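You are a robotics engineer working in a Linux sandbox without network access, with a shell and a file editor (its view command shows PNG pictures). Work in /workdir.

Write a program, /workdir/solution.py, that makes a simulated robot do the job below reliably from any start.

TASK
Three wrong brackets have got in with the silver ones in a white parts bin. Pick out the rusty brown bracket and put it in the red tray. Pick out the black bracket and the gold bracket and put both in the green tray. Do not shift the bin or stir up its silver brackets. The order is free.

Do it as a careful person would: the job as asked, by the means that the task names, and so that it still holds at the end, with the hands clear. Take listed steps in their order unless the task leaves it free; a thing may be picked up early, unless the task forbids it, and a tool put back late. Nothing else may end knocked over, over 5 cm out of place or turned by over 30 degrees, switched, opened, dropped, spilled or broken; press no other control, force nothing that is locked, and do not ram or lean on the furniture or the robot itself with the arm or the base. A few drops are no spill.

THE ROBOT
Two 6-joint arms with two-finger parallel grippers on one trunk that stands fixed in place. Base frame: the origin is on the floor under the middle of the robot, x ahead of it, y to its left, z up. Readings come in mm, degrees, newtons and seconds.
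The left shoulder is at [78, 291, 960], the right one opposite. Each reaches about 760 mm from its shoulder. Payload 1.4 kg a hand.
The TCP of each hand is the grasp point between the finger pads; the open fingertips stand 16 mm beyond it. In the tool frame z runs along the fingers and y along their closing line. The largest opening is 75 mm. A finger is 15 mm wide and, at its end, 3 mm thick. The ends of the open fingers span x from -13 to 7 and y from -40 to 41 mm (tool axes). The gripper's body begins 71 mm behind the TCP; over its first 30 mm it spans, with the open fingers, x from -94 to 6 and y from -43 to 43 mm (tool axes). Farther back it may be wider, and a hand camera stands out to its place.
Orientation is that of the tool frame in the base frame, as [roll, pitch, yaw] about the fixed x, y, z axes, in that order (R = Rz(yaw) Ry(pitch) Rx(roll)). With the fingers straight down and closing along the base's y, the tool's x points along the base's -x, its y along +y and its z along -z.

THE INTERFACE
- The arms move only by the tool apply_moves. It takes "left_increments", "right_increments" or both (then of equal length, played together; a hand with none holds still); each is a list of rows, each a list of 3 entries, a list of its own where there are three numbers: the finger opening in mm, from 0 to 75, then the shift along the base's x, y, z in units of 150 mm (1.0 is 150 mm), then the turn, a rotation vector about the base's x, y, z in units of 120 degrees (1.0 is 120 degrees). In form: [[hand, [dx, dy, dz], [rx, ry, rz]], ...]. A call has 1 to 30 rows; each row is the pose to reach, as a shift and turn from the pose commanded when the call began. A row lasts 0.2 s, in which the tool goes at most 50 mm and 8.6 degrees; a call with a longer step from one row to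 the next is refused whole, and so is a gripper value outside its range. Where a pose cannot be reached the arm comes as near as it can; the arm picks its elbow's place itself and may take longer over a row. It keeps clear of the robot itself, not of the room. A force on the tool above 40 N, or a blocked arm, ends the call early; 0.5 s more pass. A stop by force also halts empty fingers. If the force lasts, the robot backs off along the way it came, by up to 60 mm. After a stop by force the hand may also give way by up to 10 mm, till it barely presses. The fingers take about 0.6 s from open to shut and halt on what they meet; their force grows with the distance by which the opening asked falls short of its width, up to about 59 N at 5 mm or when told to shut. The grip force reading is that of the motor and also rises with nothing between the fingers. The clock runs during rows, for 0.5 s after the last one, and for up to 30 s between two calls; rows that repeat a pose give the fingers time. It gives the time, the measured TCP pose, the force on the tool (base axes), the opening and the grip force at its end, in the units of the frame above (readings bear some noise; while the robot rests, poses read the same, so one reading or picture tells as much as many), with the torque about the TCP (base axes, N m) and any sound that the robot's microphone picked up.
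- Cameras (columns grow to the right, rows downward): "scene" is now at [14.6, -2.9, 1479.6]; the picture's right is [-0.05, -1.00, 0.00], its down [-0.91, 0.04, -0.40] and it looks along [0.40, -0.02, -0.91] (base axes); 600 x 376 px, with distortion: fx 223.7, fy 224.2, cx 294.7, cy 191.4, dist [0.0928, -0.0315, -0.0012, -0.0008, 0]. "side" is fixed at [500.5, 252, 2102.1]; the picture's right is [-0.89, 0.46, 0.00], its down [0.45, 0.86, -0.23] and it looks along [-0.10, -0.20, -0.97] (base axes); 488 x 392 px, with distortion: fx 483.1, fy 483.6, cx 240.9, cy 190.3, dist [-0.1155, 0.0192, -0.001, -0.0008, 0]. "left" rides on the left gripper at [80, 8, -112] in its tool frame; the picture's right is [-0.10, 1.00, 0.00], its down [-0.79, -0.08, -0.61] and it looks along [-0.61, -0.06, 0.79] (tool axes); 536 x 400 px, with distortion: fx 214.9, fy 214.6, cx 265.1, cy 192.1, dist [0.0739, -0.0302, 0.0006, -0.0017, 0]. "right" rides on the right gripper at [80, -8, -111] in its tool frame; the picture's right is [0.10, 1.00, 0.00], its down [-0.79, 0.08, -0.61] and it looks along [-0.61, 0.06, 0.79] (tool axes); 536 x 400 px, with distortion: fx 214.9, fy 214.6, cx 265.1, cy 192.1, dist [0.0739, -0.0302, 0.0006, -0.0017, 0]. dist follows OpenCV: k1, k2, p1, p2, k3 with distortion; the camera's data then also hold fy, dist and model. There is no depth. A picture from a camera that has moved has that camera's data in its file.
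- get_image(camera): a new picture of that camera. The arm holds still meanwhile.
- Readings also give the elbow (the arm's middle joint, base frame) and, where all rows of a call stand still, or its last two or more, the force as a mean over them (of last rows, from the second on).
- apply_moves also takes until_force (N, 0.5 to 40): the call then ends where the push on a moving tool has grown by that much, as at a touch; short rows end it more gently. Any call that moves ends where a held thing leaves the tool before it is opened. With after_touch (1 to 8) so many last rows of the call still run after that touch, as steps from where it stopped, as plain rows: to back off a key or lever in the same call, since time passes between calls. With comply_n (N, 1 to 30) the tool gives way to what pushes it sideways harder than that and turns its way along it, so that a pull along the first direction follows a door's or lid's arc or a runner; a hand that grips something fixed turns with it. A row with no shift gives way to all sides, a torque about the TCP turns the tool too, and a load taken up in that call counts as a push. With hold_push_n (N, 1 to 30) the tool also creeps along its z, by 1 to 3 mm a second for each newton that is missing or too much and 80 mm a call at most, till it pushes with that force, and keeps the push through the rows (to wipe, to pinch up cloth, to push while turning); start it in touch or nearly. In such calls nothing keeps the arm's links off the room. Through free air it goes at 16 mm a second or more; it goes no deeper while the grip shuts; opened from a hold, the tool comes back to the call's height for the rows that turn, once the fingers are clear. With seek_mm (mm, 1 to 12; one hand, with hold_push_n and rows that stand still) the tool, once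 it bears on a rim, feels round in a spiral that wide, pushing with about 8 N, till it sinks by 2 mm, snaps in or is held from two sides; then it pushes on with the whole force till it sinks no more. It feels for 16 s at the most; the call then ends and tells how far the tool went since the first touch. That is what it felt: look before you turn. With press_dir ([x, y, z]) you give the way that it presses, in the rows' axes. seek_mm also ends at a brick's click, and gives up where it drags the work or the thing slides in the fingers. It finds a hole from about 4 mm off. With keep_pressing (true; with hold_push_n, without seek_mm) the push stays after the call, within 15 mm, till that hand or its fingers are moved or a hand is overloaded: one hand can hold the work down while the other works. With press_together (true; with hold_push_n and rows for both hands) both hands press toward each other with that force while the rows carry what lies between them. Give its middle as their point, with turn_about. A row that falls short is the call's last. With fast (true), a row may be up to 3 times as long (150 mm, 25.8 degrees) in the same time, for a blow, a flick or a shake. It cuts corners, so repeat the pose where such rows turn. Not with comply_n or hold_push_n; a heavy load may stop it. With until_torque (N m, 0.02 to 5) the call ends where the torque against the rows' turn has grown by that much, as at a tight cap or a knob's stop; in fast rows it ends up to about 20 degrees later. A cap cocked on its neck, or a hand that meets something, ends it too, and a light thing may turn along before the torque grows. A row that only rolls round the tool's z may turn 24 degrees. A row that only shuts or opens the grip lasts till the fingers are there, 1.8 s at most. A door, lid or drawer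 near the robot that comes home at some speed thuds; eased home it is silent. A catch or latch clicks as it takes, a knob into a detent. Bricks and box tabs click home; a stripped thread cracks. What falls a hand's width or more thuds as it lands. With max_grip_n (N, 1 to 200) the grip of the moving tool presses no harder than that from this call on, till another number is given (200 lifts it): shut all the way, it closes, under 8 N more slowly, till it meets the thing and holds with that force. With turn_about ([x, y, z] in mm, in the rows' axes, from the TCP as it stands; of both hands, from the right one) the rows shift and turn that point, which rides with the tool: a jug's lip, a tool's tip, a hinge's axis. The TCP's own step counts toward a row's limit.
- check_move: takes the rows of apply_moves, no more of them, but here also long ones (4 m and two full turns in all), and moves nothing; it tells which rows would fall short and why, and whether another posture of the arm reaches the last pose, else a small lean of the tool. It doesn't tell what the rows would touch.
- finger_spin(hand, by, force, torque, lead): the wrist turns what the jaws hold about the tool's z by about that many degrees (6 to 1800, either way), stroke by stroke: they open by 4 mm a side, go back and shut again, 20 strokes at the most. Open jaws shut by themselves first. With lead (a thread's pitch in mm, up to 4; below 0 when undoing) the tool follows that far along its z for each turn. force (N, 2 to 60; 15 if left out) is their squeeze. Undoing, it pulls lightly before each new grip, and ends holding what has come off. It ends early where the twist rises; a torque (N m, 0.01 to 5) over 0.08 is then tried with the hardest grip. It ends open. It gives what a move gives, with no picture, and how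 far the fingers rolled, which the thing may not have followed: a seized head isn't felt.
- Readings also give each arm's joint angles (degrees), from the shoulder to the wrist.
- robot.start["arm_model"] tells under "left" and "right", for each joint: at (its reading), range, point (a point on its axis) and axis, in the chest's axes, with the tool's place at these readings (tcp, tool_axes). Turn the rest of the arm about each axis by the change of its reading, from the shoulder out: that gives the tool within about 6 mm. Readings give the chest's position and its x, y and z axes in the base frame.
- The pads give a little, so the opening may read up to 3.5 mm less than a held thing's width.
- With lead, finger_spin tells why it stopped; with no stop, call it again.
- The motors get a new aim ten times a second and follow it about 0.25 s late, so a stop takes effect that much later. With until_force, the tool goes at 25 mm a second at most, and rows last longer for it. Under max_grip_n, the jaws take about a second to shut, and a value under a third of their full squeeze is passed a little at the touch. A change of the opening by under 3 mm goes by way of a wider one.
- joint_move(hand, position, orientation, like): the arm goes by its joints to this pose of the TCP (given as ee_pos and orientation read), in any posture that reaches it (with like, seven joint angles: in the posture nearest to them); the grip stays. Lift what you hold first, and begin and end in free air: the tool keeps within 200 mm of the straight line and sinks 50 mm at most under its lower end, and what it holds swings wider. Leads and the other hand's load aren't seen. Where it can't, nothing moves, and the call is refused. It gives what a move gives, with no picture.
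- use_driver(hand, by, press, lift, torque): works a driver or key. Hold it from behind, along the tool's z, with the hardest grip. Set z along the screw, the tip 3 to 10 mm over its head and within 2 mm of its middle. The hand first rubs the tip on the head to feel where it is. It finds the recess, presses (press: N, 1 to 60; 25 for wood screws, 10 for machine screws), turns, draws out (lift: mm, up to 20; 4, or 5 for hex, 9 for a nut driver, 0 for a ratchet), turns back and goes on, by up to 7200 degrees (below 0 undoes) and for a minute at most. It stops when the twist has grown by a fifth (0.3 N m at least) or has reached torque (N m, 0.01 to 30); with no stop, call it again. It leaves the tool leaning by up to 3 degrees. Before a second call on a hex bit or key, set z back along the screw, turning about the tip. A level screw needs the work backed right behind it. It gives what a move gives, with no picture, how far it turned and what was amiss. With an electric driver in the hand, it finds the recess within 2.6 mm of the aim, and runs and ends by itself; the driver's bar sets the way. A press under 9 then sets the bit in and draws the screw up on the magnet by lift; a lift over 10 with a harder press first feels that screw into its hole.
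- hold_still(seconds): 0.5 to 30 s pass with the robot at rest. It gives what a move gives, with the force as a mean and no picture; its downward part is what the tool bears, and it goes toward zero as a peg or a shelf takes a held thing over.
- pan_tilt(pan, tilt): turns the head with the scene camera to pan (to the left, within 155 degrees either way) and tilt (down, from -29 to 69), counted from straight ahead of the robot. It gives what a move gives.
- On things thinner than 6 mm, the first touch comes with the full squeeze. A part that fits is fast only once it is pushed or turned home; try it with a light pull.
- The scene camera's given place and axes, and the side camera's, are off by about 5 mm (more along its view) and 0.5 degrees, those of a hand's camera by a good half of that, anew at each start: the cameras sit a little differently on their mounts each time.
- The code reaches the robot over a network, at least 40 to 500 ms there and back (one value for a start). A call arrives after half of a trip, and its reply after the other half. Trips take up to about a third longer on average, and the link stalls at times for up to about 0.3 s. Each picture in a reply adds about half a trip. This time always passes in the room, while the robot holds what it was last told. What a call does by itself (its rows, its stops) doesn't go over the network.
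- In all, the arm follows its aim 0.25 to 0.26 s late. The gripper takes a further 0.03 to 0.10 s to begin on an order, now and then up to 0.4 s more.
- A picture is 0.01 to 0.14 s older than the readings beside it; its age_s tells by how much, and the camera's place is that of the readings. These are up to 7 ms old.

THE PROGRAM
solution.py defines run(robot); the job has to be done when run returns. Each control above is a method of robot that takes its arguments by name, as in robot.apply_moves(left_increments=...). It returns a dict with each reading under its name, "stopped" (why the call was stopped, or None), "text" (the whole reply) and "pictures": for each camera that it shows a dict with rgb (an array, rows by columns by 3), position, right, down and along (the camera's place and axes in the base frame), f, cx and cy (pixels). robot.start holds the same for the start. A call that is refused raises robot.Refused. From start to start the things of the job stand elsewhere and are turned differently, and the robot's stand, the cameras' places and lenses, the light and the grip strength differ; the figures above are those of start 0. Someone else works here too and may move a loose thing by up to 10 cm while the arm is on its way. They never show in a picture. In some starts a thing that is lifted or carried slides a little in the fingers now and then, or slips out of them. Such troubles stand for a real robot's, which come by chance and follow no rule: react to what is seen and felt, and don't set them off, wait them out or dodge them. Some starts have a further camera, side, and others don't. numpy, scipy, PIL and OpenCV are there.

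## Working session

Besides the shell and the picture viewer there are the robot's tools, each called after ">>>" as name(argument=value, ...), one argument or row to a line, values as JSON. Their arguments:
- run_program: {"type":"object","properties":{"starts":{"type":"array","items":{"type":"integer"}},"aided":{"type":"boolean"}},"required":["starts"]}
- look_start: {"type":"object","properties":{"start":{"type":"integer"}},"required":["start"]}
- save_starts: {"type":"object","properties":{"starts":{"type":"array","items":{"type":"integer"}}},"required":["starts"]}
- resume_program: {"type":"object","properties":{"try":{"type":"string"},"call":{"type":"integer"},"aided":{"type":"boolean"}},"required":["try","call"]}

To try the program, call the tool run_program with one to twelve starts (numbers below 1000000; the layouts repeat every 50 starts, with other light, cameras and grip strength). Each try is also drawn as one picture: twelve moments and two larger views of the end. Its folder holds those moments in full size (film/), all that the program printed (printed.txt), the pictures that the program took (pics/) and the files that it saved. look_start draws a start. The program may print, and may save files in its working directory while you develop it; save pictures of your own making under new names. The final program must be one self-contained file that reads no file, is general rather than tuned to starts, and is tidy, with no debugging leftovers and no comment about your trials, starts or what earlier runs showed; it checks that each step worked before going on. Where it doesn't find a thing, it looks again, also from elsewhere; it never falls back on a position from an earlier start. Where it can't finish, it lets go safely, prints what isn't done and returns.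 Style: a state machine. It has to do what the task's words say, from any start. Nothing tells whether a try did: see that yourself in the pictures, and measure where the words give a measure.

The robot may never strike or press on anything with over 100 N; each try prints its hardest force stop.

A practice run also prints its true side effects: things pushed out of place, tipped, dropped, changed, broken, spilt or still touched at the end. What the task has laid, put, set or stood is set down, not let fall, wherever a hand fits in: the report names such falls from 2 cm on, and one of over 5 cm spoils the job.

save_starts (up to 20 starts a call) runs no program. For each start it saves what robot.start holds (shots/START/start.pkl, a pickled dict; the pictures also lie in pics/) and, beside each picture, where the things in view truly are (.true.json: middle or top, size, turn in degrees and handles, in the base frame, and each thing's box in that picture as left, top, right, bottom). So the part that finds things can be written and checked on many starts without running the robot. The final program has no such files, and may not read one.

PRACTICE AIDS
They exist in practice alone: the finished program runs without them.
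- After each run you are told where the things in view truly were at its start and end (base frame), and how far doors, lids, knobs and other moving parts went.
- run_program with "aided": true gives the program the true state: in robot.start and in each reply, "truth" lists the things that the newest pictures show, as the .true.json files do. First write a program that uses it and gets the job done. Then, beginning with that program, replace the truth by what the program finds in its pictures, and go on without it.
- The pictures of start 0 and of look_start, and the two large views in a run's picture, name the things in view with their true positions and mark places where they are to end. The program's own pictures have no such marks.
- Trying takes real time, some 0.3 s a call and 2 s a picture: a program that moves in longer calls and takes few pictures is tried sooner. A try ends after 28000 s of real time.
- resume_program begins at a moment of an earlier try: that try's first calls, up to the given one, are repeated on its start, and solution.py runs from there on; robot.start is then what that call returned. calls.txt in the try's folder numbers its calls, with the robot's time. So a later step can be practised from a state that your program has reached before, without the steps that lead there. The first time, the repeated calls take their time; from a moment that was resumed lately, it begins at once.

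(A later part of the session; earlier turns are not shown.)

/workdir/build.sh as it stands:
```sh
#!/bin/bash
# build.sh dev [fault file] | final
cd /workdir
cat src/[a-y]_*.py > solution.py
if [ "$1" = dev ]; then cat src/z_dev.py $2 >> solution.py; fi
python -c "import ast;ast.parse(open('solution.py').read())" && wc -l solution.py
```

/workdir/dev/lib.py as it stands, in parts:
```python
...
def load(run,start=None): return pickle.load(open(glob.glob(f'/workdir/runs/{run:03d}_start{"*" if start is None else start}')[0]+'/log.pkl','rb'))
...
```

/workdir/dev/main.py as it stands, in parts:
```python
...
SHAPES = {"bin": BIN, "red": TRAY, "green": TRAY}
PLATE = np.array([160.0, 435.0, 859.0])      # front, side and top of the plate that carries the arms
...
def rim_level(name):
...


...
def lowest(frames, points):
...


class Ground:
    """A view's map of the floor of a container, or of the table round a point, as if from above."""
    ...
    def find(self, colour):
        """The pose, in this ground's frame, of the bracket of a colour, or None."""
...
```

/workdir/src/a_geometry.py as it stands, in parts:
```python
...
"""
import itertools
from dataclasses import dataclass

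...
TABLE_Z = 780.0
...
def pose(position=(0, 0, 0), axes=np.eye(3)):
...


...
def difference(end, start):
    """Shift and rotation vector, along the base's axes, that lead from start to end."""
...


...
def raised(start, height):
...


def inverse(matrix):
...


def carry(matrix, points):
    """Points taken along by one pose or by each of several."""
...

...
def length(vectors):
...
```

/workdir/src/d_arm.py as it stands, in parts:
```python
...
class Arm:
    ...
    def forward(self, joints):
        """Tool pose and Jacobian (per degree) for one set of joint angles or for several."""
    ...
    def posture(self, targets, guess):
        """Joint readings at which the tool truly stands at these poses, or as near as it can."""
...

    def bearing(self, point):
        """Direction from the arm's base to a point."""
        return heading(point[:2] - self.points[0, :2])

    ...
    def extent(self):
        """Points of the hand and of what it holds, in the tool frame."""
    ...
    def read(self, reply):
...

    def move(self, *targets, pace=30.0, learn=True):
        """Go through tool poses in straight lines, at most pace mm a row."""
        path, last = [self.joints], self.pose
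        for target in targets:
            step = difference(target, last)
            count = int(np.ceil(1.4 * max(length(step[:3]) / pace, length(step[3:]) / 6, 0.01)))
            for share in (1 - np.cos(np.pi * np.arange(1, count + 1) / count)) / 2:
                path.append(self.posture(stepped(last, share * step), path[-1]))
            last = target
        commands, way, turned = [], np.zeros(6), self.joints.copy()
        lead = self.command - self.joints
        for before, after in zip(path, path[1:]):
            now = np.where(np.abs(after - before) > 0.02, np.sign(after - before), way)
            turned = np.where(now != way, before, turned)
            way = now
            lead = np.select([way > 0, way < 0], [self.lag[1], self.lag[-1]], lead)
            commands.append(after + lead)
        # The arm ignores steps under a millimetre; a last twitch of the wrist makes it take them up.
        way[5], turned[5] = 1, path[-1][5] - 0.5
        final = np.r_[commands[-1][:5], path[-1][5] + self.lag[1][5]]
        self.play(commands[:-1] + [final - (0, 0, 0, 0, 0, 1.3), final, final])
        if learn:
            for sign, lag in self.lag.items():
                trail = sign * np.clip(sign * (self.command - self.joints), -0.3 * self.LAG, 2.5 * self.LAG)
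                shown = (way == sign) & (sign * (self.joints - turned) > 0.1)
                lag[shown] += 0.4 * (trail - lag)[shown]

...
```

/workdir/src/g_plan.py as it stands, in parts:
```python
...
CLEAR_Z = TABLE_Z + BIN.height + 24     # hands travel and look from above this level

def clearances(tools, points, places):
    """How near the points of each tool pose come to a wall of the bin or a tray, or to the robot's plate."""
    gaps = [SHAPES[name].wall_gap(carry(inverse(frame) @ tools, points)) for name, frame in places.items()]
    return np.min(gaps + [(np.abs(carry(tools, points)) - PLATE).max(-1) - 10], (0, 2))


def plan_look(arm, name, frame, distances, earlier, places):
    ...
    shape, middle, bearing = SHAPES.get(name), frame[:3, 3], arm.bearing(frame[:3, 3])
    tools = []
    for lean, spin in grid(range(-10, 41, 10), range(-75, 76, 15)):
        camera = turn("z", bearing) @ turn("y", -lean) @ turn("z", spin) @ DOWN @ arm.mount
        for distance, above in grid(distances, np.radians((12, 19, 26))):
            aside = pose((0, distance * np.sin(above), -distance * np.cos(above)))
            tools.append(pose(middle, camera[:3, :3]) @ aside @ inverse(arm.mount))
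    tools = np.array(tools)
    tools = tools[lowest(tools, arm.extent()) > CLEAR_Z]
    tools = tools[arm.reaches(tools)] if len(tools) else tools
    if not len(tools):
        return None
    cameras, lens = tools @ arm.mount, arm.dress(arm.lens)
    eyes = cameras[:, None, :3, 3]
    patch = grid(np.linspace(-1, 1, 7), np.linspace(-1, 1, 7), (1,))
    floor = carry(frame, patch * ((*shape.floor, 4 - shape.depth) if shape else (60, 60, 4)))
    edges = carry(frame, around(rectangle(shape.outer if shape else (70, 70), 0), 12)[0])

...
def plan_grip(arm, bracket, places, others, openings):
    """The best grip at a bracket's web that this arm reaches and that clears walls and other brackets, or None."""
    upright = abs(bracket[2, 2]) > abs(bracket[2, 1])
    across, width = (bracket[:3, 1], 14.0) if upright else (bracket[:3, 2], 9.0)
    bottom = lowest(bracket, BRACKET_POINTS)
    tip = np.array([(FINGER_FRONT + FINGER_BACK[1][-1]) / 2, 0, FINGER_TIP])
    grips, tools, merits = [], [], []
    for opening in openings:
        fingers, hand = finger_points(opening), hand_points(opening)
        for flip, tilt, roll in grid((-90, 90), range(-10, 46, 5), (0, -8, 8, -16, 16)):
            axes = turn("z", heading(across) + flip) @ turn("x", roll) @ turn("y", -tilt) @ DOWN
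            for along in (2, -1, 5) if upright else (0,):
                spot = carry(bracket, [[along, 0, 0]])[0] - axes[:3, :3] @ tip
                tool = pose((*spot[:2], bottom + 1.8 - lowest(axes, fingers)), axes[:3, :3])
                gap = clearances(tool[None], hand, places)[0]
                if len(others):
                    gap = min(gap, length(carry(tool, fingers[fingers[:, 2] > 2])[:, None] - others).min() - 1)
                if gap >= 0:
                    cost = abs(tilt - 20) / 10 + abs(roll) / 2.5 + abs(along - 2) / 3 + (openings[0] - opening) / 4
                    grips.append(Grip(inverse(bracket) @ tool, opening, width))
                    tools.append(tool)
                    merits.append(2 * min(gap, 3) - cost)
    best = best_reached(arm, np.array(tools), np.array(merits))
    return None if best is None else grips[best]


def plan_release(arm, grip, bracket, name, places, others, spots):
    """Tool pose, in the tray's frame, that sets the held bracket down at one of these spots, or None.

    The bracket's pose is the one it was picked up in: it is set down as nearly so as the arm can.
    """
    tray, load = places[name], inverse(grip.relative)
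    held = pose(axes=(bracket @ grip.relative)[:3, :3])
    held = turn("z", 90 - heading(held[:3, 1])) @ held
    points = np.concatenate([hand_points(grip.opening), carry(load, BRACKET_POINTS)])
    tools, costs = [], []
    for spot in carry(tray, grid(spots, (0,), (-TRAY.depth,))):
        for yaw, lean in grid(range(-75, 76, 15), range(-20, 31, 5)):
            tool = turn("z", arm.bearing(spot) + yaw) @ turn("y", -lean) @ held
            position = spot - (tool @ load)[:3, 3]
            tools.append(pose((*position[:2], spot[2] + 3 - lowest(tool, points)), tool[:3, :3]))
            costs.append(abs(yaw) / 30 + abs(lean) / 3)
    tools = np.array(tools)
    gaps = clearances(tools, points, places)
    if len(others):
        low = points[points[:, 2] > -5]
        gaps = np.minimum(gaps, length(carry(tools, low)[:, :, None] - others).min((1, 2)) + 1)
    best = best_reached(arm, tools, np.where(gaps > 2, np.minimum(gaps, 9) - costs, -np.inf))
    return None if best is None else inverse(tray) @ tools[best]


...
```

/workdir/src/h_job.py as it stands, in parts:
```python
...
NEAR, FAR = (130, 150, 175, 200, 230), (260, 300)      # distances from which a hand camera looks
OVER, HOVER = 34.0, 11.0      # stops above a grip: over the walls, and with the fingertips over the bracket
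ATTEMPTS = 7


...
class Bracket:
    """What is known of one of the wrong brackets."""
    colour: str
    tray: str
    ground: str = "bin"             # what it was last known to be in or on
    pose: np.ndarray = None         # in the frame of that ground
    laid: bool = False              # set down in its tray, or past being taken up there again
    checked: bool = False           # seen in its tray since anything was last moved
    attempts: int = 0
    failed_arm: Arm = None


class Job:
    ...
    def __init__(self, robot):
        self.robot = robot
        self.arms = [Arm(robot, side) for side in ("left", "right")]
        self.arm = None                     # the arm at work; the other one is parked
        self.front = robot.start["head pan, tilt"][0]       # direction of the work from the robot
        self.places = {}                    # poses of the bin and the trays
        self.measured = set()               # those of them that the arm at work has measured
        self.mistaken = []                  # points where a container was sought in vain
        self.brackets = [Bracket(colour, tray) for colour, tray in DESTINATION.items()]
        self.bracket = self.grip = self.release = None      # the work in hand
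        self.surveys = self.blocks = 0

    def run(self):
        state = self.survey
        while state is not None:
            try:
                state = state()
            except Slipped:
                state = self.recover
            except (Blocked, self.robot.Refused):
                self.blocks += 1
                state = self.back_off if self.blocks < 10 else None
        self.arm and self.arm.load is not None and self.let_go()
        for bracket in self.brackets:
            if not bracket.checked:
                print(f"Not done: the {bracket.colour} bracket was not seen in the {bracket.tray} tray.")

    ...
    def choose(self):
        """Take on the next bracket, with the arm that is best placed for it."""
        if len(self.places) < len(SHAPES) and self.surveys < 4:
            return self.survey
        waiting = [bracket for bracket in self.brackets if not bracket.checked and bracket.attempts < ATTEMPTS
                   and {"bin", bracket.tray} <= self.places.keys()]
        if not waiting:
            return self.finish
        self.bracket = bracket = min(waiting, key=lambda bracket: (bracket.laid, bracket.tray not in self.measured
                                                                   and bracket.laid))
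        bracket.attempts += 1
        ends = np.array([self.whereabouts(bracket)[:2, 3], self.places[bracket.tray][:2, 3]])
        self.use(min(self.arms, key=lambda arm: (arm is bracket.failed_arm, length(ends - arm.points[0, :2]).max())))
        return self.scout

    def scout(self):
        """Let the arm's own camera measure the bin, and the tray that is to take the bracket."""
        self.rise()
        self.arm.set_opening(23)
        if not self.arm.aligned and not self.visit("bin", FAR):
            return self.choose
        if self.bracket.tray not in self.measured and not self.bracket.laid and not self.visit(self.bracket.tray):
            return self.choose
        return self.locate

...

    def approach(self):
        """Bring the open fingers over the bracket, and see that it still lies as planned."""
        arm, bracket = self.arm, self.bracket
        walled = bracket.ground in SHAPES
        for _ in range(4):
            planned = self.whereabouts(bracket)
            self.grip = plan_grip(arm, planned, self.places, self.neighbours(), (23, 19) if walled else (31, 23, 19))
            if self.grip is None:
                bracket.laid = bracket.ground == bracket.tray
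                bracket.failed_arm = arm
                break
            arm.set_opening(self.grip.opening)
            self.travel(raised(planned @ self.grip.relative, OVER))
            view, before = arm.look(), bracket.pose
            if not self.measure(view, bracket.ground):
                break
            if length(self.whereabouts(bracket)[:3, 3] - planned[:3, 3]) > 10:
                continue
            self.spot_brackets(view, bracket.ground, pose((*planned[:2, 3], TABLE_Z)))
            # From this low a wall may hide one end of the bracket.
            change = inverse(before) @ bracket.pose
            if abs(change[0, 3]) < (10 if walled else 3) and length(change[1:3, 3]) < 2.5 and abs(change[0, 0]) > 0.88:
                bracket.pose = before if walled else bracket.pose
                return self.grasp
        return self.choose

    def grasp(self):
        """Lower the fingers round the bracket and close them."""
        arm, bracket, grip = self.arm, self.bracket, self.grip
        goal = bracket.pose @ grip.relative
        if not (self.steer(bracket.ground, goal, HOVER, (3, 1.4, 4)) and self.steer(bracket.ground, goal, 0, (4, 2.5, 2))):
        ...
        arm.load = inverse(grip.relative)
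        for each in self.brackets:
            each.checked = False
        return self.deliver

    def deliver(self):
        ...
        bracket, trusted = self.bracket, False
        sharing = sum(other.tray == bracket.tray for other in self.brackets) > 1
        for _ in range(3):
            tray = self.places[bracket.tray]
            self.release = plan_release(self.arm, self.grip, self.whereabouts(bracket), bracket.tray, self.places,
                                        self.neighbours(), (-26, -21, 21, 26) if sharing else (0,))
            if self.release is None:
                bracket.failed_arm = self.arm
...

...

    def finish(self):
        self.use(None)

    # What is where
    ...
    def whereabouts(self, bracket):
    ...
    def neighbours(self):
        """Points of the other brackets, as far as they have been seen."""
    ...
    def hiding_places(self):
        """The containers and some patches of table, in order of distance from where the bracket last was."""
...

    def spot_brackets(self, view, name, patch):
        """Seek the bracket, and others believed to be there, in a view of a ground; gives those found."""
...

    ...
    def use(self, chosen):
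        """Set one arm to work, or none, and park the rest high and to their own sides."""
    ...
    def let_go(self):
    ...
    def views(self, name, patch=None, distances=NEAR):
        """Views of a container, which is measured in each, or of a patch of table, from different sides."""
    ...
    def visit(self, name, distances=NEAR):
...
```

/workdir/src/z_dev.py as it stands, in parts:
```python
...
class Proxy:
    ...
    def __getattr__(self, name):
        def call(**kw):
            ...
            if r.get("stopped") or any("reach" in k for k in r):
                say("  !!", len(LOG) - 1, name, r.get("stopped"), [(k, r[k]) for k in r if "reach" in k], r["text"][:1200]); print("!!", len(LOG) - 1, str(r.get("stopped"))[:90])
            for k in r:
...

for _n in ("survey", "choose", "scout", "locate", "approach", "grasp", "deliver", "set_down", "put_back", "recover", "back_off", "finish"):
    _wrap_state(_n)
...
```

```bash
cd /workdir; python - <<'E'
p='src/d_arm.py'; s=open(p).read()
old=s[s.index("    def move(self, *targets"):s.index("        commands, way, turned = [], np.zeros(6)")]
new='''    def course(self, start, end, pace):
        """Joint angles along a gentle move to a tool pose, on which the tool swings round the arm's base."""
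        first, last, base = self.forward(start + self.offset)[0], self.posture(end, self.rest), self.points[0, :2]
        polar = np.array([[length(at[:2] - base), np.radians(self.bearing(at)), at[2]] for at in (first[:3, 3], end[:3, 3])])
        step = difference(end, first)
        count = int(np.ceil(1.4 * max(length(step[:3]) / pace, length(step[3:]) / 6, 0.01)))
        shares = (1 - np.cos(np.pi * np.arange(1, count + 1)[:, None] / count)) / 2
        radius, bearing, z = (polar[0] + shares * (polar[1] - polar[0])).T
        guesses = start + shares * (last - start)
        tools = self.forward(guesses + self.offset)[0]
        tools[:, :3, 3] = np.c_[base[0] + radius * np.cos(bearing), base[1] + radius * np.sin(bearing), z]
        return self.posture(tools, guesses)

    def move(self, *targets, pace=30.0, learn=True):
        """Go through tool poses, at most pace mm a row, and lead each joint by what it trails."""
        path = [self.joints]
        for target in targets:
            path.extend(self.course(path[-1], target, pace))
'''
s=s.replace(old,new)
s=s.replace('''    def bearing(self, point):''','''    def body_gap(self, points):
        """How far points stay from the plate under the arms and from this arm's shoulder."""
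        return np.minimum((np.abs(points) - PLATE).max(-1) - 10, length(points[..., :2] - self.points[0, :2]) - 65)

    def bearing(self, point):''')
open(p,'w').write(s)

p='src/g_plan.py'; s=open(p).read()
s=s.replace("def clearances(tools, points, places):","def clearances(arm, tools, points, places):")
s=s.replace("or to the robot's plate.","or to the robot.")
s=s.replace("[(np.abs(carry(tools, points)) - PLATE).max(-1) - 10]","[arm.body_gap(carry(tools, points))]")
s=s.replace("clearances(tool[None]","clearances(arm, tool[None]").replace("gaps = clearances(tools,","gaps = clearances(arm, tools,")
s=s.replace("    tools = tools[lowest(tools, arm.extent()) > CLEAR_Z]\n","    tools = tools[(lowest(tools, arm.extent()) > CLEAR_Z) & (clearances(arm, tools, arm.extent(), {}) > 12)]\n")
open(p,'w').write(s)

p='src/h_job.py'; s=open(p).read()
s=s.replace('''    checked: bool = False           # seen in its tray since anything was last moved
''','''    seen_after: int = None          # how many picks had been made when it was last seen in its tray
''')
s=s.replace("self.surveys = self.blocks = 0","self.surveys = self.picks = self.blocks = 0")
s=s.replace('''                state = self.back_off if self.blocks < 10 else None
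        self.arm and self.arm.load is not None and self.let_go()
        for bracket in self.brackets:
            if not bracket.checked:
''','''                state = self.back_off if self.blocks < BLOCKS else self.give_up if self.blocks < BLOCKS + 2 else None
        for bracket in self.brackets:
            if bracket.seen_after is None:
''')
s=s.replace("ATTEMPTS = 7\n","ATTEMPTS, BLOCKS = 8, 8       # limits to the tries at one bracket, and to stopped moves in all\n")
old=s[s.index("        waiting = [bracket for bracket in self.brackets if not bracket.checked"):s.index("        bracket.attempts += 1\n        ends")]
new='''        waiting = [bracket for bracket in self.brackets if bracket.seen_after != self.picks and bracket.attempts < ATTEMPTS
                   and {"bin", bracket.tray, bracket.ground} <= {"table", *self.places}]
        if not waiting:
            return self.finish
        self.bracket = bracket = min(waiting, key=lambda bracket: bracket.laid)
'''
s=s.replace(old,new)
old=s[s.index("        if not self.arm.aligned and not self.visit"):s.index("    def approach(self):")]
new='''        arm, bracket = self.arm, self.bracket
        if (arm.aligned or self.visit("bin", FAR)) and (bracket.laid or bracket.tray in self.measured
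                                                        or self.visit(bracket.tray)):
            return self.locate
        bracket.failed_arm = arm
        return self.choose

    def locate(self):
        """Look for the bracket where it was last known to be, then ever farther from there."""
        bracket = self.bracket
        for name, frame in self.hiding_places():
            for view in self.views(name, frame):
                company = [other for other in self.brackets if other is bracket or other.ground == name]
                if bracket in self.spot_brackets(view, name, frame, company):
                    return self.choose if bracket.laid else self.approach
            if name not in ("table", *self.places):
                return self.choose
        bracket.failed_arm, bracket.seen_after = self.arm, None
        bracket.attempts += 2
        return self.choose

'''
s=s.replace(old,new)
s=s.replace("            if self.grip is None:\n                bracket.laid","            if self.grip is None or self.plan_release() is None:\n                bracket.laid")
s=s.replace("pose((*planned[:2, 3], TABLE_Z)))","pose((*planned[:2, 3], TABLE_Z)), [bracket])")
s=s.replace('''        for each in self.brackets:
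            each.checked = False
''','''        self.picks += 1
''')
s=s.replace('''        sharing = sum(other.tray == bracket.tray for other in self.brackets) > 1
''','')
s=s.replace('''            self.release = plan_release(self.arm, self.grip, self.whereabouts(bracket), bracket.tray, self.places,
                                        self.neighbours(), (-26, -21, 21, 26) if sharing else (0,))
''','''            self.release = self.plan_release()
''')
s=s.replace('''    def finish(self):
        self.use(None)
''','''    def give_up(self):
        """Lower a held bracket straight down to whatever lies below it, and let it go there."""
        arm = self.arm
        if arm is not None and arm.load is not None:
            below = [rim_level(name) - SHAPES[name].depth for name, frame in self.places.items()
                     if (np.abs((inverse(frame) @ arm.pose)[:2, 3]) < SHAPES[name].outer).all()]
            with contextlib.suppress(Blocked):
                arm.move(raised(arm.pose, max([TABLE_Z] + below) + 2 - lowest(arm.pose, arm.extent())), pace=8, learn=False)
            self.let_go()
        return self.finish

    def finish(self):
        """Take both hands clear."""
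        self.use(None)
''')
old=s[s.index("    def spot_brackets("):s.index("    # Moves")]
new='''    def spot_brackets(self, view, name, patch, sought):
        """Seek brackets in a view of a container or a patch of table; gives those that were found."""
        frame = self.places.get(name, patch)
        ground, found = Ground(view, name, frame, self.places), []
        for bracket in sought:
            seen = ground.find(bracket.colour)
            if seen is not None:
                bracket.ground, bracket.pose = name, inverse(self.frame(name)) @ frame @ seen
                bracket.laid &= name == bracket.tray
                bracket.seen_after = self.picks if bracket.laid else None
                found.append(bracket)
        return found

    def plan_release(self):
        bracket = self.bracket
        shared = sum(other.tray == bracket.tray for other in self.brackets) > 1
        return plan_release(self.arm, self.grip, self.whereabouts(bracket), bracket.tray, self.places,
                            self.neighbours(), (-26, -21, 21, 26) if shared else (0,))

'''
s=s.replace(old,new)
open(p,'w').write(s)
p='src/a_geometry.py'; s=open(p).read()
s=s.replace("import itertools\n","import contextlib\nimport itertools\n")
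open(p,'w').write(s)
E
sed -i 's/"back_off", "finish"):/"back_off", "give_up", "finish"):/; s/r\["text"\]\[:1200\])/r["text"][:1200] if r.get("stopped") else "")/' src/z_dev.py
./build.sh dev
```

```text
1338 solution.py
```

>>> run_program(
  starts=[28,39,5,10,37,44],
)

```text
start 28: the program ran to its end; ended at 203 s after 87 calls; force stops 0; side effects: none; picture: runs/012_start28/film.png
truly, at the start (base frame, mm): black bracket middle [287.0, 315.0, 824.0], turned 45.0 degrees; pass tray middle [136.0, 537.0, 794.0], turned -118.0 degrees; yellow zinc bracket middle [306.0, 296.0, 824.0], turned 45.0 degrees; rusty bracket middle [268.0, 334.0, 824.0], turned 45.0 degrees; reject tray middle [409.0, 93.0, 794.0], turned 132.0 degrees; steel bracket middle [334.0, 334.0, 829.0], turned -162.0 degrees; steel bracket middle [322.0, 339.0, 824.0], turned 162.0 degrees; steel bracket middle [336.0, 333.0, 829.0], turned -162.0 degrees; steel bracket middle [327.0, 345.0, 827.0], turned -150.0 degrees; steel bracket middle [295.0, 376.0, 824.0], turned -134.0 degrees; steel bracket middle [309.0, 366.0, 824.0], turned -138.0 degrees; steel bracket middle [324.0, 361.0, 826.0], turned -48.0 degrees; steel bracket middle [346.0, 350.0, 831.0], turned 130.0 degrees; steel bracket middle [349.0, 322.0, 826.0], turned 32.0 degrees; steel bracket middle [350.0, 325.0, 824.0], turned 34.0 degrees; white parts bin middle [304.0, 332.0, 813.0], turned -45.0 degrees
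truly, at the end (base frame, mm): black bracket middle [127.0, 520.0, 789.0], turned 75.0 degrees; pass tray middle [136.0, 537.0, 794.0], turned -118.0 degrees; yellow zinc bracket middle [142.0, 557.0, 789.0], turned 151.0 degrees; rusty bracket middle [410.0, 91.0, 788.0], turned -29.0 degrees; reject tray middle [409.0, 93.0, 794.0], turned 132.0 degrees; steel bracket middle [295.0, 376.0, 824.0], turned -134.0 degrees; steel bracket middle [309.0, 366.0, 824.0], turned -138.0 degrees; steel bracket middle [324.0, 361.0, 826.0], turned -48.0 degrees; steel bracket middle [327.0, 345.0, 827.0], turned -150.0 degrees; steel bracket middle [246.0, 633.0, 784.0], turned 19.0 degrees; steel bracket middle [322.0, 339.0, 824.0], turned 163.0 degrees; steel bracket middle [346.0, 350.0, 831.0], turned 131.0 degrees; steel bracket middle [334.0, 334.0, 829.0], turned -162.0 degrees; steel bracket middle [336.0, 333.0, 829.0], turned -162.0 degrees; white parts bin middle [304.0, 332.0, 813.0], turned -45.0 degrees; steel bracket middle [349.0, 322.0, 826.0], turned 32.0 degrees
truly, parts that move: right cupboard left door turns from 0 (shut) to 100 (open) degrees: 0 at the start, 0 to 0 on the way, 0 at the end
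88 calls; {'survey': 1, 'approach': 3, 'grasp': 3, 'deliver': 3}

start 39: the program ran to its end; ended at 178 s after 75 calls; force stops 0; side effects: none; picture: runs/012_start39/film.png
truly, at the start (base frame, mm): black bracket middle [315.0, -287.0, 824.0], turned -45.0 degrees; pass tray middle [429.0, -90.0, 794.0], turned 68.0 degrees; yellow zinc bracket middle [296.0, -306.0, 824.0], turned -45.0 degrees; rusty bracket middle [335.0, -268.0, 824.0], turned -45.0 degrees; reject tray middle [209.0, -499.0, 794.0], turned -16.0 degrees; steel bracket middle [322.0, -349.0, 826.0], turned -58.0 degrees; steel bracket middle [333.0, -336.0, 829.0], turned 108.0 degrees; steel bracket middle [335.0, -334.0, 829.0], turned 108.0 degrees; steel bracket middle [325.0, -350.0, 824.0], turned -56.0 degrees; steel bracket middle [339.0, -322.0, 824.0], turned 72.0 degrees; steel bracket middle [345.0, -327.0, 827.0], turned 120.0 degrees; steel bracket middle [350.0, -346.0, 831.0], turned 40.0 degrees; steel bracket middle [362.0, -324.0, 826.0], turned -138.0 degrees; white parts bin middle [332.0, -304.0, 813.0], turned -135.0 degrees; steel bracket middle [367.0, -309.0, 824.0], turned 132.0 degrees; steel bracket middle [376.0, -295.0, 824.0], turned 136.0 degrees
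truly, at the end (base frame, mm): black bracket middle [436.0, -68.0, 788.0], turned 64.0 degrees; pass tray middle [429.0, -90.0, 794.0], turned 68.0 degrees; yellow zinc bracket middle [421.0, -107.0, 788.0], turned 45.0 degrees; rusty bracket middle [209.0, -499.0, 788.0], turned -98.0 degrees; reject tray middle [209.0, -499.0, 794.0], turned -16.0 degrees; steel bracket middle [322.0, -349.0, 826.0], turned -58.0 degrees; steel bracket middle [325.0, -350.0, 824.0], turned -56.0 degrees; steel bracket middle [333.0, -336.0, 829.0], turned 108.0 degrees; steel bracket middle [335.0, -333.0, 829.0], turned 108.0 degrees; steel bracket middle [350.0, -346.0, 831.0], turned 41.0 degrees; steel bracket middle [345.0, -327.0, 827.0], turned 120.0 degrees; steel bracket middle [339.0, -322.0, 824.0], turned 73.0 degrees; steel bracket middle [362.0, -324.0, 826.0], turned -138.0 degrees; white parts bin middle [332.0, -304.0, 813.0], turned -135.0 degrees; steel bracket middle [367.0, -309.0, 824.0], turned 132.0 degrees; steel bracket middle [376.0, -295.0, 824.0], turned 136.0 degrees
truly, parts that move: lamp button slides from 0 (shut) to 2 (open) mm: -0 at the start, -0 to -0 on the way, -0 at the end; right cupboard left door turns from 0 (shut) to 100 (open) degrees: 0 at the start, 0 to 0 on the way, 0 at the end; lamp head turns from -30 (shut) to 45 (open) degrees: 45 at the start, 45 to 45 on the way, 45 at the end
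76 calls; {'survey': 1, 'approach': 3, 'grasp': 3, 'deliver': 3}

start 5: the program ran to its end; ended at 223 s after 94 calls; force stops 0; side effects: none; picture: runs/012_start5/film.png
truly, at the start (base frame, mm): black bracket middle [526.0, 20.0, 824.0], turned 0.0 degrees; pass tray middle [642.0, 174.0, 794.0], turned -35.0 degrees; yellow zinc bracket middle [526.0, -7.0, 824.0], turned 0.0 degrees; rusty bracket middle [526.0, 47.0, 824.0], turned 0.0 degrees; reject tray middle [448.0, -213.0, 794.0], turned -150.0 degrees; steel bracket middle [574.0, 57.0, 824.0], turned -179.0 degrees; white parts bin middle [550.0, 20.0, 813.0], turned -90.0 degrees; steel bracket middle [578.0, 41.0, 824.0], turned 177.0 degrees; steel bracket middle [567.0, 12.0, 824.0], turned 117.0 degrees; steel bracket middle [575.0, 12.0, 827.0], turned 165.0 degrees; steel bracket middle [585.0, 26.0, 826.0], turned -93.0 degrees; steel bracket middle [573.0, -2.0, 829.0], turned 153.0 degrees; steel bracket middle [574.0, -19.0, 826.0], turned -13.0 degrees; steel bracket middle [592.0, 3.0, 831.0], turned 85.0 degrees
truly, at the end (base frame, mm): black bracket middle [667.0, 161.0, 788.0], turned -14.0 degrees; pass tray middle [642.0, 174.0, 794.0], turned -35.0 degrees; yellow zinc bracket middle [624.0, 183.0, 788.0], turned -32.0 degrees; rusty bracket middle [447.0, -213.0, 788.0], turned 24.0 degrees; reject tray middle [448.0, -213.0, 794.0], turned -150.0 degrees
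truly, parts that move: lamp button slides from 0 (shut) to 2 (open) mm: -0 at the start, -0 to -0 on the way, -0 at the end; right cupboard left door turns from 0 (shut) to 100 (open) degrees: 0 at the start, 0 to 0 on the way, 0 at the end
95 calls; {'survey': 1, 'approach': 3, 'grasp': 3, 'deliver': 3}

start 10: the program ran to its end; ended at 210 s after 93 calls; force stops 0; side effects: none; picture: runs/012_start10/film.png
truly, at the start (base frame, mm): black bracket middle [526.0, 20.0, 824.0], turned 0.0 degrees; pass tray middle [536.0, 272.0, 794.0], turned 178.0 degrees; yellow zinc bracket middle [526.0, -7.0, 824.0], turned 0.0 degrees; rusty bracket middle [526.0, 47.0, 824.0], turned 0.0 degrees; reject tray middle [466.0, -232.0, 794.0], turned 113.0 degrees; white parts bin middle [550.0, 20.0, 813.0], turned -90.0 degrees; steel bracket middle [574.0, -19.0, 826.0], turned -13.0 degrees; steel bracket middle [572.0, 1.0, 829.0], turned 153.0 degrees; steel bracket middle [573.0, -2.0, 829.0], turned 153.0 degrees; steel bracket middle [567.0, 12.0, 824.0], turned 117.0 degrees; steel bracket middle [575.0, 12.0, 827.0], turned 165.0 degrees; steel bracket middle [574.0, 57.0, 824.0], turned -179.0 degrees; steel bracket middle [592.0, 3.0, 831.0], turned 85.0 degrees; steel bracket middle [578.0, 41.0, 824.0], turned 177.0 degrees; steel bracket middle [585.0, 26.0, 826.0], turned -93.0 degrees
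truly, at the end (base frame, mm): black bracket middle [519.0, 272.0, 788.0], turned 0.0 degrees; pass tray middle [536.0, 272.0, 794.0], turned 178.0 degrees; yellow zinc bracket middle [558.0, 272.0, 788.0], turned -1.0 degrees; rusty bracket middle [456.0, -233.0, 788.0], turned 9.0 degrees; reject tray middle [466.0, -232.0, 794.0], turned 113.0 degrees
94 calls; {'survey': 1, 'approach': 3, 'grasp': 3, 'deliver': 3}

start 37: the program ran to its end; ended at 178 s after 79 calls; force stops 0; side effects: none; picture: runs/012_start37/film.png
truly, at the start (base frame, mm): black bracket middle [376.0, 20.0, 824.0], turned 0.0 degrees; pass tray middle [385.0, 279.0, 794.0], turned 30.0 degrees; yellow zinc bracket middle [376.0, -7.0, 824.0], turned 0.0 degrees; rusty bracket middle [376.0, 47.0, 824.0], turned 0.0 degrees; reject tray middle [305.0, -116.0, 794.0], turned 155.0 degrees; steel bracket middle [424.0, -19.0, 826.0], turned -13.0 degrees; steel bracket middle [423.0, -2.0, 829.0], turned 153.0 degrees; steel bracket middle [422.0, 1.0, 829.0], turned 153.0 degrees; steel bracket middle [427.0, -18.0, 824.0], turned -11.0 degrees; steel bracket middle [417.0, 12.0, 824.0], turned 117.0 degrees; steel bracket middle [425.0, 12.0, 827.0], turned 165.0 degrees; white parts bin middle [400.0, 20.0, 813.0], turned -90.0 degrees; steel bracket middle [442.0, 3.0, 831.0], turned 85.0 degrees; steel bracket middle [435.0, 26.0, 826.0], turned -93.0 degrees; steel bracket middle [428.0, 41.0, 824.0], turned 177.0 degrees; steel bracket middle [424.0, 57.0, 824.0], turned -179.0 degrees
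truly, at the end (base frame, mm): black bracket middle [403.0, 290.0, 788.0], turned 13.0 degrees; pass tray middle [385.0, 279.0, 794.0], turned 30.0 degrees; yellow zinc bracket middle [369.0, 271.0, 788.0], turned 10.0 degrees; rusty bracket middle [306.0, -115.0, 788.0], turned 53.0 degrees; reject tray middle [305.0, -116.0, 794.0], turned 155.0 degrees; steel bracket middle [571.0, 340.0, 783.0], turned 8.0 degrees; steel bracket middle [571.0, 274.0, 784.0], turned -26.0 degrees; steel bracket middle [424.0, 57.0, 824.0], turned -179.0 degrees; steel bracket middle [428.0, 41.0, 824.0], turned 177.0 degrees; steel bracket middle [424.0, -19.0, 826.0], turned -13.0 degrees; pocket tray middle [582.0, 480.0, 784.0], turned -90.0 degrees; steel bracket middle [423.0, -2.0, 829.0], turned 153.0 degrees; steel bracket middle [435.0, 26.0, 826.0], turned -93.0 degrees; steel bracket middle [422.0, 1.0, 829.0], turned 153.0 degrees; white parts bin middle [400.0, 20.0, 813.0], turned -90.0 degrees; steel bracket middle [417.0, 12.0, 824.0], turned 118.0 degrees
80 calls; {'survey': 1, 'approach': 3, 'grasp': 3, 'deliver': 3}

start 44: the program ran to its end; ended at 209 s after 89 calls; force stops 0; side effects: none; picture: runs/012_start44/film.png
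truly, at the start (base frame, mm): black bracket middle [376.0, 70.0, 824.0], turned 0.0 degrees; pass tray middle [459.0, 212.0, 794.0], turned 67.0 degrees; yellow zinc bracket middle [376.0, 43.0, 824.0], turned 0.0 degrees; rusty bracket middle [376.0, 97.0, 824.0], turned 0.0 degrees; reject tray middle [312.0, -167.0, 794.0], turned -113.0 degrees; steel bracket middle [424.0, 107.0, 824.0], turned -179.0 degrees; steel bracket middle [428.0, 91.0, 824.0], turned 177.0 degrees; steel bracket middle [417.0, 62.0, 824.0], turned 117.0 degrees; steel bracket middle [425.0, 62.0, 827.0], turned 165.0 degrees; white parts bin middle [400.0, 70.0, 813.0], turned -90.0 degrees; steel bracket middle [435.0, 76.0, 826.0], turned -93.0 degrees; steel bracket middle [422.0, 51.0, 829.0], turned 153.0 degrees; steel bracket middle [423.0, 48.0, 829.0], turned 153.0 degrees; steel bracket middle [442.0, 53.0, 831.0], turned 85.0 degrees; steel bracket middle [424.0, 31.0, 826.0], turned -13.0 degrees; steel bracket middle [427.0, 32.0, 824.0], turned -11.0 degrees
truly, at the end (base frame, mm): black bracket middle [467.0, 230.0, 788.0], turned -23.0 degrees; pass tray middle [459.0, 212.0, 794.0], turned 67.0 degrees; yellow zinc bracket middle [454.0, 191.0, 788.0], turned -26.0 degrees; rusty bracket middle [313.0, -165.0, 788.0], turned 41.0 degrees; reject tray middle [312.0, -167.0, 794.0], turned -113.0 degrees; steel bracket middle [424.0, 107.0, 824.0], turned -179.0 degrees; steel bracket middle [428.0, 91.0, 824.0], turned 177.0 degrees; steel bracket middle [571.0, 390.0, 783.0], turned 8.0 degrees; steel bracket middle [571.0, 324.0, 784.0], turned -26.0 degrees; steel bracket middle [435.0, 76.0, 826.0], turned -93.0 degrees; white parts bin middle [400.0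, 70.0, 813.0], turned -90.0 degrees; steel bracket middle [417.0, 62.0, 824.0], turned 118.0 degrees; steel bracket middle [425.0, 62.0, 827.0], turned 165.0 degrees; steel bracket middle [422.0, 51.0, 829.0], turned 153.0 degrees; task lamp middle [646.0, -388.0, 982.0], turned -90.0 degrees; steel bracket middle [423.0, 48.0, 829.0], turned 153.0 degrees
truly, parts that move: lamp button slides from 0 (shut) to 2 (open) mm: -0 at the start, -0 to -0 on the way, -0 at the end
90 calls; {'survey': 1, 'approach': 3, 'grasp': 3, 'deliver': 3}
```

```bash
cd /workdir; cat > dev/sum.py <<'E'
import sys,glob,re
import numpy as np
for run in sys.argv[1:]:
  for d in sorted(glob.glob(f'/workdir/runs/{int(run):03d}_start*'),key=lambda p:int(p.split('start')[1])):
    T=open(d+'/trace.txt').read()
    q={n:[float(x) for x in re.findall(rf'\d+ {n} q=([\d.]+)',T)] for n in ('bin','red','green')}
    fits={}
    for c,g,l in re.findall(r'(\w+) in (\w+): (\[.*\])',T):
        l=eval(l); ok=[m for m in l if m[1]>.25]
        fits.setdefault(c[0]+g[0].upper(),[]).append(max(ok)[1] if ok else max([m[1] for m in l]+[0]))
    mv=[float(np.hypot(float(a),float(b))) for a,b in re.findall(r'moved \[\s*(-?[\d.]+)\s+(-?[\d.]+)',T)]
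    print(d.split('/')[-1],'q',{k[0]:min(v) for k,v in q.items() if v},'fit',' '.join(f'{k}{min(v):.2f}' for k,v in fits.items()),'w',re.findall(r'(?:deliver|set_down) \w+ \w+ w=([\d.]+)',T),'maxmove',round(max(mv)),'NM',T.count('NOT MEAS'),'steerF',len(re.findall(r'steer \w+ [\d.]+ False',T)),'!!',T.count('!!'),'snd',T.count('sound'))
E
python dev/sum.py 12; grep -A22 "deliver rusty" runs/012_start10/trace.txt | cut -c1-200; python - <<'E'
import json,glob
for n in (0,44,39):
  seen=set()
  for f in glob.glob(f'/workdir/shots/{n}/pics/*.true.json'):
    for t in json.load(open(f))['things']:
        if t['name'] not in seen and 'bracket' not in t['name']: seen.add(t['name']); print(n,t['name'],t['centre'],t['size'])
E
```

```text
012_start5 q {'b': 0.7, 'r': 0.85, 'g': 0.79} fit rB0.28 gB0.73 bB0.45 rR0.76 gG0.46 bG0.70 w ['13.5', '13.5', '13.5', '13.4', '12.9', '12.9'] maxmove 9 NM 0 steerF 0 !! 0 snd 0
012_start10 q {'b': 0.68, 'r': 0.83, 'g': 0.74} fit rB0.36 gB0.49 bB0.42 rR0.64 gG0.75 bG0.43 w ['13.1', '13.0', '13.4', '13.4', '13.6', '13.6'] maxmove 20 NM 0 steerF 0 !! 0 snd 0
012_start28 q {'b': 0.77, 'r': 0.9, 'g': 0.88} fit rB0.65 gB0.64 bB0.56 rR0.71 gG0.66 bG0.22 w ['13.5', '13.5', '13.6', '13.6', '13.8', '13.8'] maxmove 16 NM 0 steerF 0 !! 0 snd 0
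012_start37 q {'b': 0.75, 'r': 0.85, 'g': 0.92} fit rB0.59 gB0.75 bB0.47 rR0.71 gG0.97 bG0.62 w ['13.5', '13.5', '13.5', '13.5', '13.5', '13.5'] maxmove 17 NM 0 steerF 0 !! 0 snd 0
012_start39 q {'b': 0.73, 'r': 0.78, 'g': 0.88} fit rB0.55 gB0.76 bB0.43 rR0.51 gG0.95 bG0.27 w ['13.6', '13.6', '13.6', '13.6', '13.8', '13.8'] maxmove 15 NM 0 steerF 0 !! 0 snd 0
012_start44 q {'b': 0.81, 'r': 0.92, 'g': 0.81} fit rB0.57 gB0.68 bB0.52 rR0.67 gG0.09 bG0.31 w ['13.3', '13.3', '13.4', '13.4', '13.6', '13.6'] maxmove 14 NM 0 steerF 0 !! 0 snd 0
[28 t=64.3] deliver rusty right w=13.1
      28 move right to [531.6  42.8 889.4] err [ 0.4  0.1 -2.6 -0.1  0.0 -0.2] trail [0.06, 0.25, -0.76, 0.49, 0.14, 0.32]
      29 move right to [ 456.9 -236.7  839.9] err [-0.9 -0.5  0.1  0.1  0.2 -0.2] trail [-0.08, 0.53, 0.07, -0.2, -0.12, 0.22]
      30 move right to [ 456.9 -236.7  839.9] err [ 0.4  0.3  0.3 -0.1 -0.1  0.2] trail [0.04, 0.44, -0.61, -0.12, 0.14, 0.53]
    31 red q=0.92 moved [2.3 0.1 0.2] offset [-0.0 -0.0 -0.0  1.1  1.1 -0.5] tool [ 456.0 -235.9  840.3]
      32 move right to [ 459.2 -236.6  839.9] err [ 1.6  0.3  0.5 -0.0 -0.1  0.1] trail [-0.14, 0.26, -0.3, -0.18, 0.17, 0.49]
    33 red q=0.95 moved [-0.3 -0.5 -0.2] offset [-0.0 -0.0 -0.0  1.1  1.1 -0.5] tool [ 460.7 -236.0  840.3]
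    steer red 34.0 True [ 1.7  1.1  0.4  0.1 -0.1  0.3]
[34 t=73.7] set_down rusty right w=13.0
      34 move right to [ 459.0 -237.1  805.9] err [ 0.0 -0.6  0.9  0.1 -0.2  0.0] trail [0.0, 0.59, -0.06, -0.01, 0.29, 0.51]
    35 red q=0.83 moved [-2.7 -0.9  0.0] offset [ 0.0 -0.2 -0.1  1.9  1.2 -0.5] tool [ 456.7 -238.5  806.7]
[37 t=78.1] locate rusty right w=23.5
      37 move right to [ 456.6 -238.3  887.3] err [-0.5 -0.2 -0.8 -0.1  0.2 -0.2] trail [-0.07, -0.62, -0.52, 0.26, 0.07, 0.32]
      38 move right to [ 466.6 -241.5  919.0] err [ 0.1  0.3  2.7  0.1 -0.2 -0.0] trail [-0.13, 0.64, -0.34, 0.12, -0.02, 0.37]
    39 red q=0.97 moved [-3.1 -0.1 -0.1] offset [ 0.0 -0.0 -0.0  1.3  1.2 -0.5] tool [ 468.8 -241.3  920.1]
      rusty in red: [(591, 0.64, [3.5, 9.5, -19.5], -104, 1.0), (373, 0.33, [5.0, 15.5, -19.5], 68, 1.0), (329, 0.3, [1.2, 2.8, -19.9], -108, 0.9)]
[40 t=85.0] choose rusty right w=23.5
      40 move right to [ 276.2 -340.4 1020.0] err [ 0.9  0.4  1.0 -0.2 -0.4 -0.3] trail [-0.33, -0.38, 0.24, 0.37, -0.2, -0.07]
[41 t=90.2] scout gold left w=75.1
      42 move left to [493.4  49.9 959.3] err [ 0.6 -0.9  1.1 -0.1 -0.3  0.1] trail [0.08, 0.63, -0.53, 0.1, -0.01, 0.2]
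    43 bin q=0.88 moved [  1.3 -12.8  -4.6] offset [-0.0 -0.1 -0.1 -0.8 -3.2  1.9] tool [491.2  38.0 962.6]
      44 move left to [531.3 280.6 910.7] err [-0.2 -1.3  0.5 -0.1  0.0 -0.1] trail [-0.23, 0.6, -0.45, 0.21, 0.23, 0.24]
    45 green q=0.74 moved [  5.5 -19.6  -5.2] offset [ 0.0 -0.2 -0.2 -1.8 -2.9  1.9] tool [535.8 280.1 912.4]
0 pass tray [391.0, 257.0, 794.0] [105.0, 75.0, 28.0]
0 reject tray [428.0, -223.0, 794.0] [105.0, 75.0, 28.0]
0 white parts bin [450.0, 20.0, 813.0] [127.0, 120.0, 66.0]
44 pass tray [459.0, 212.0, 794.0] [105.0, 75.0, 28.0]
44 reject tray [312.0, -167.0, 794.0] [105.0, 75.0, 28.0]
44 white parts bin [400.0, 70.0, 813.0] [127.0, 120.0, 66.0]
39 pass tray [429.0, -90.0, 794.0] [105.0, 75.0, 28.0]
39 reject tray [209.0, -499.0, 794.0] [105.0, 75.0, 28.0]
39 white parts bin [332.0, -304.0, 813.0] [127.0, 120.0, 66.0]
```

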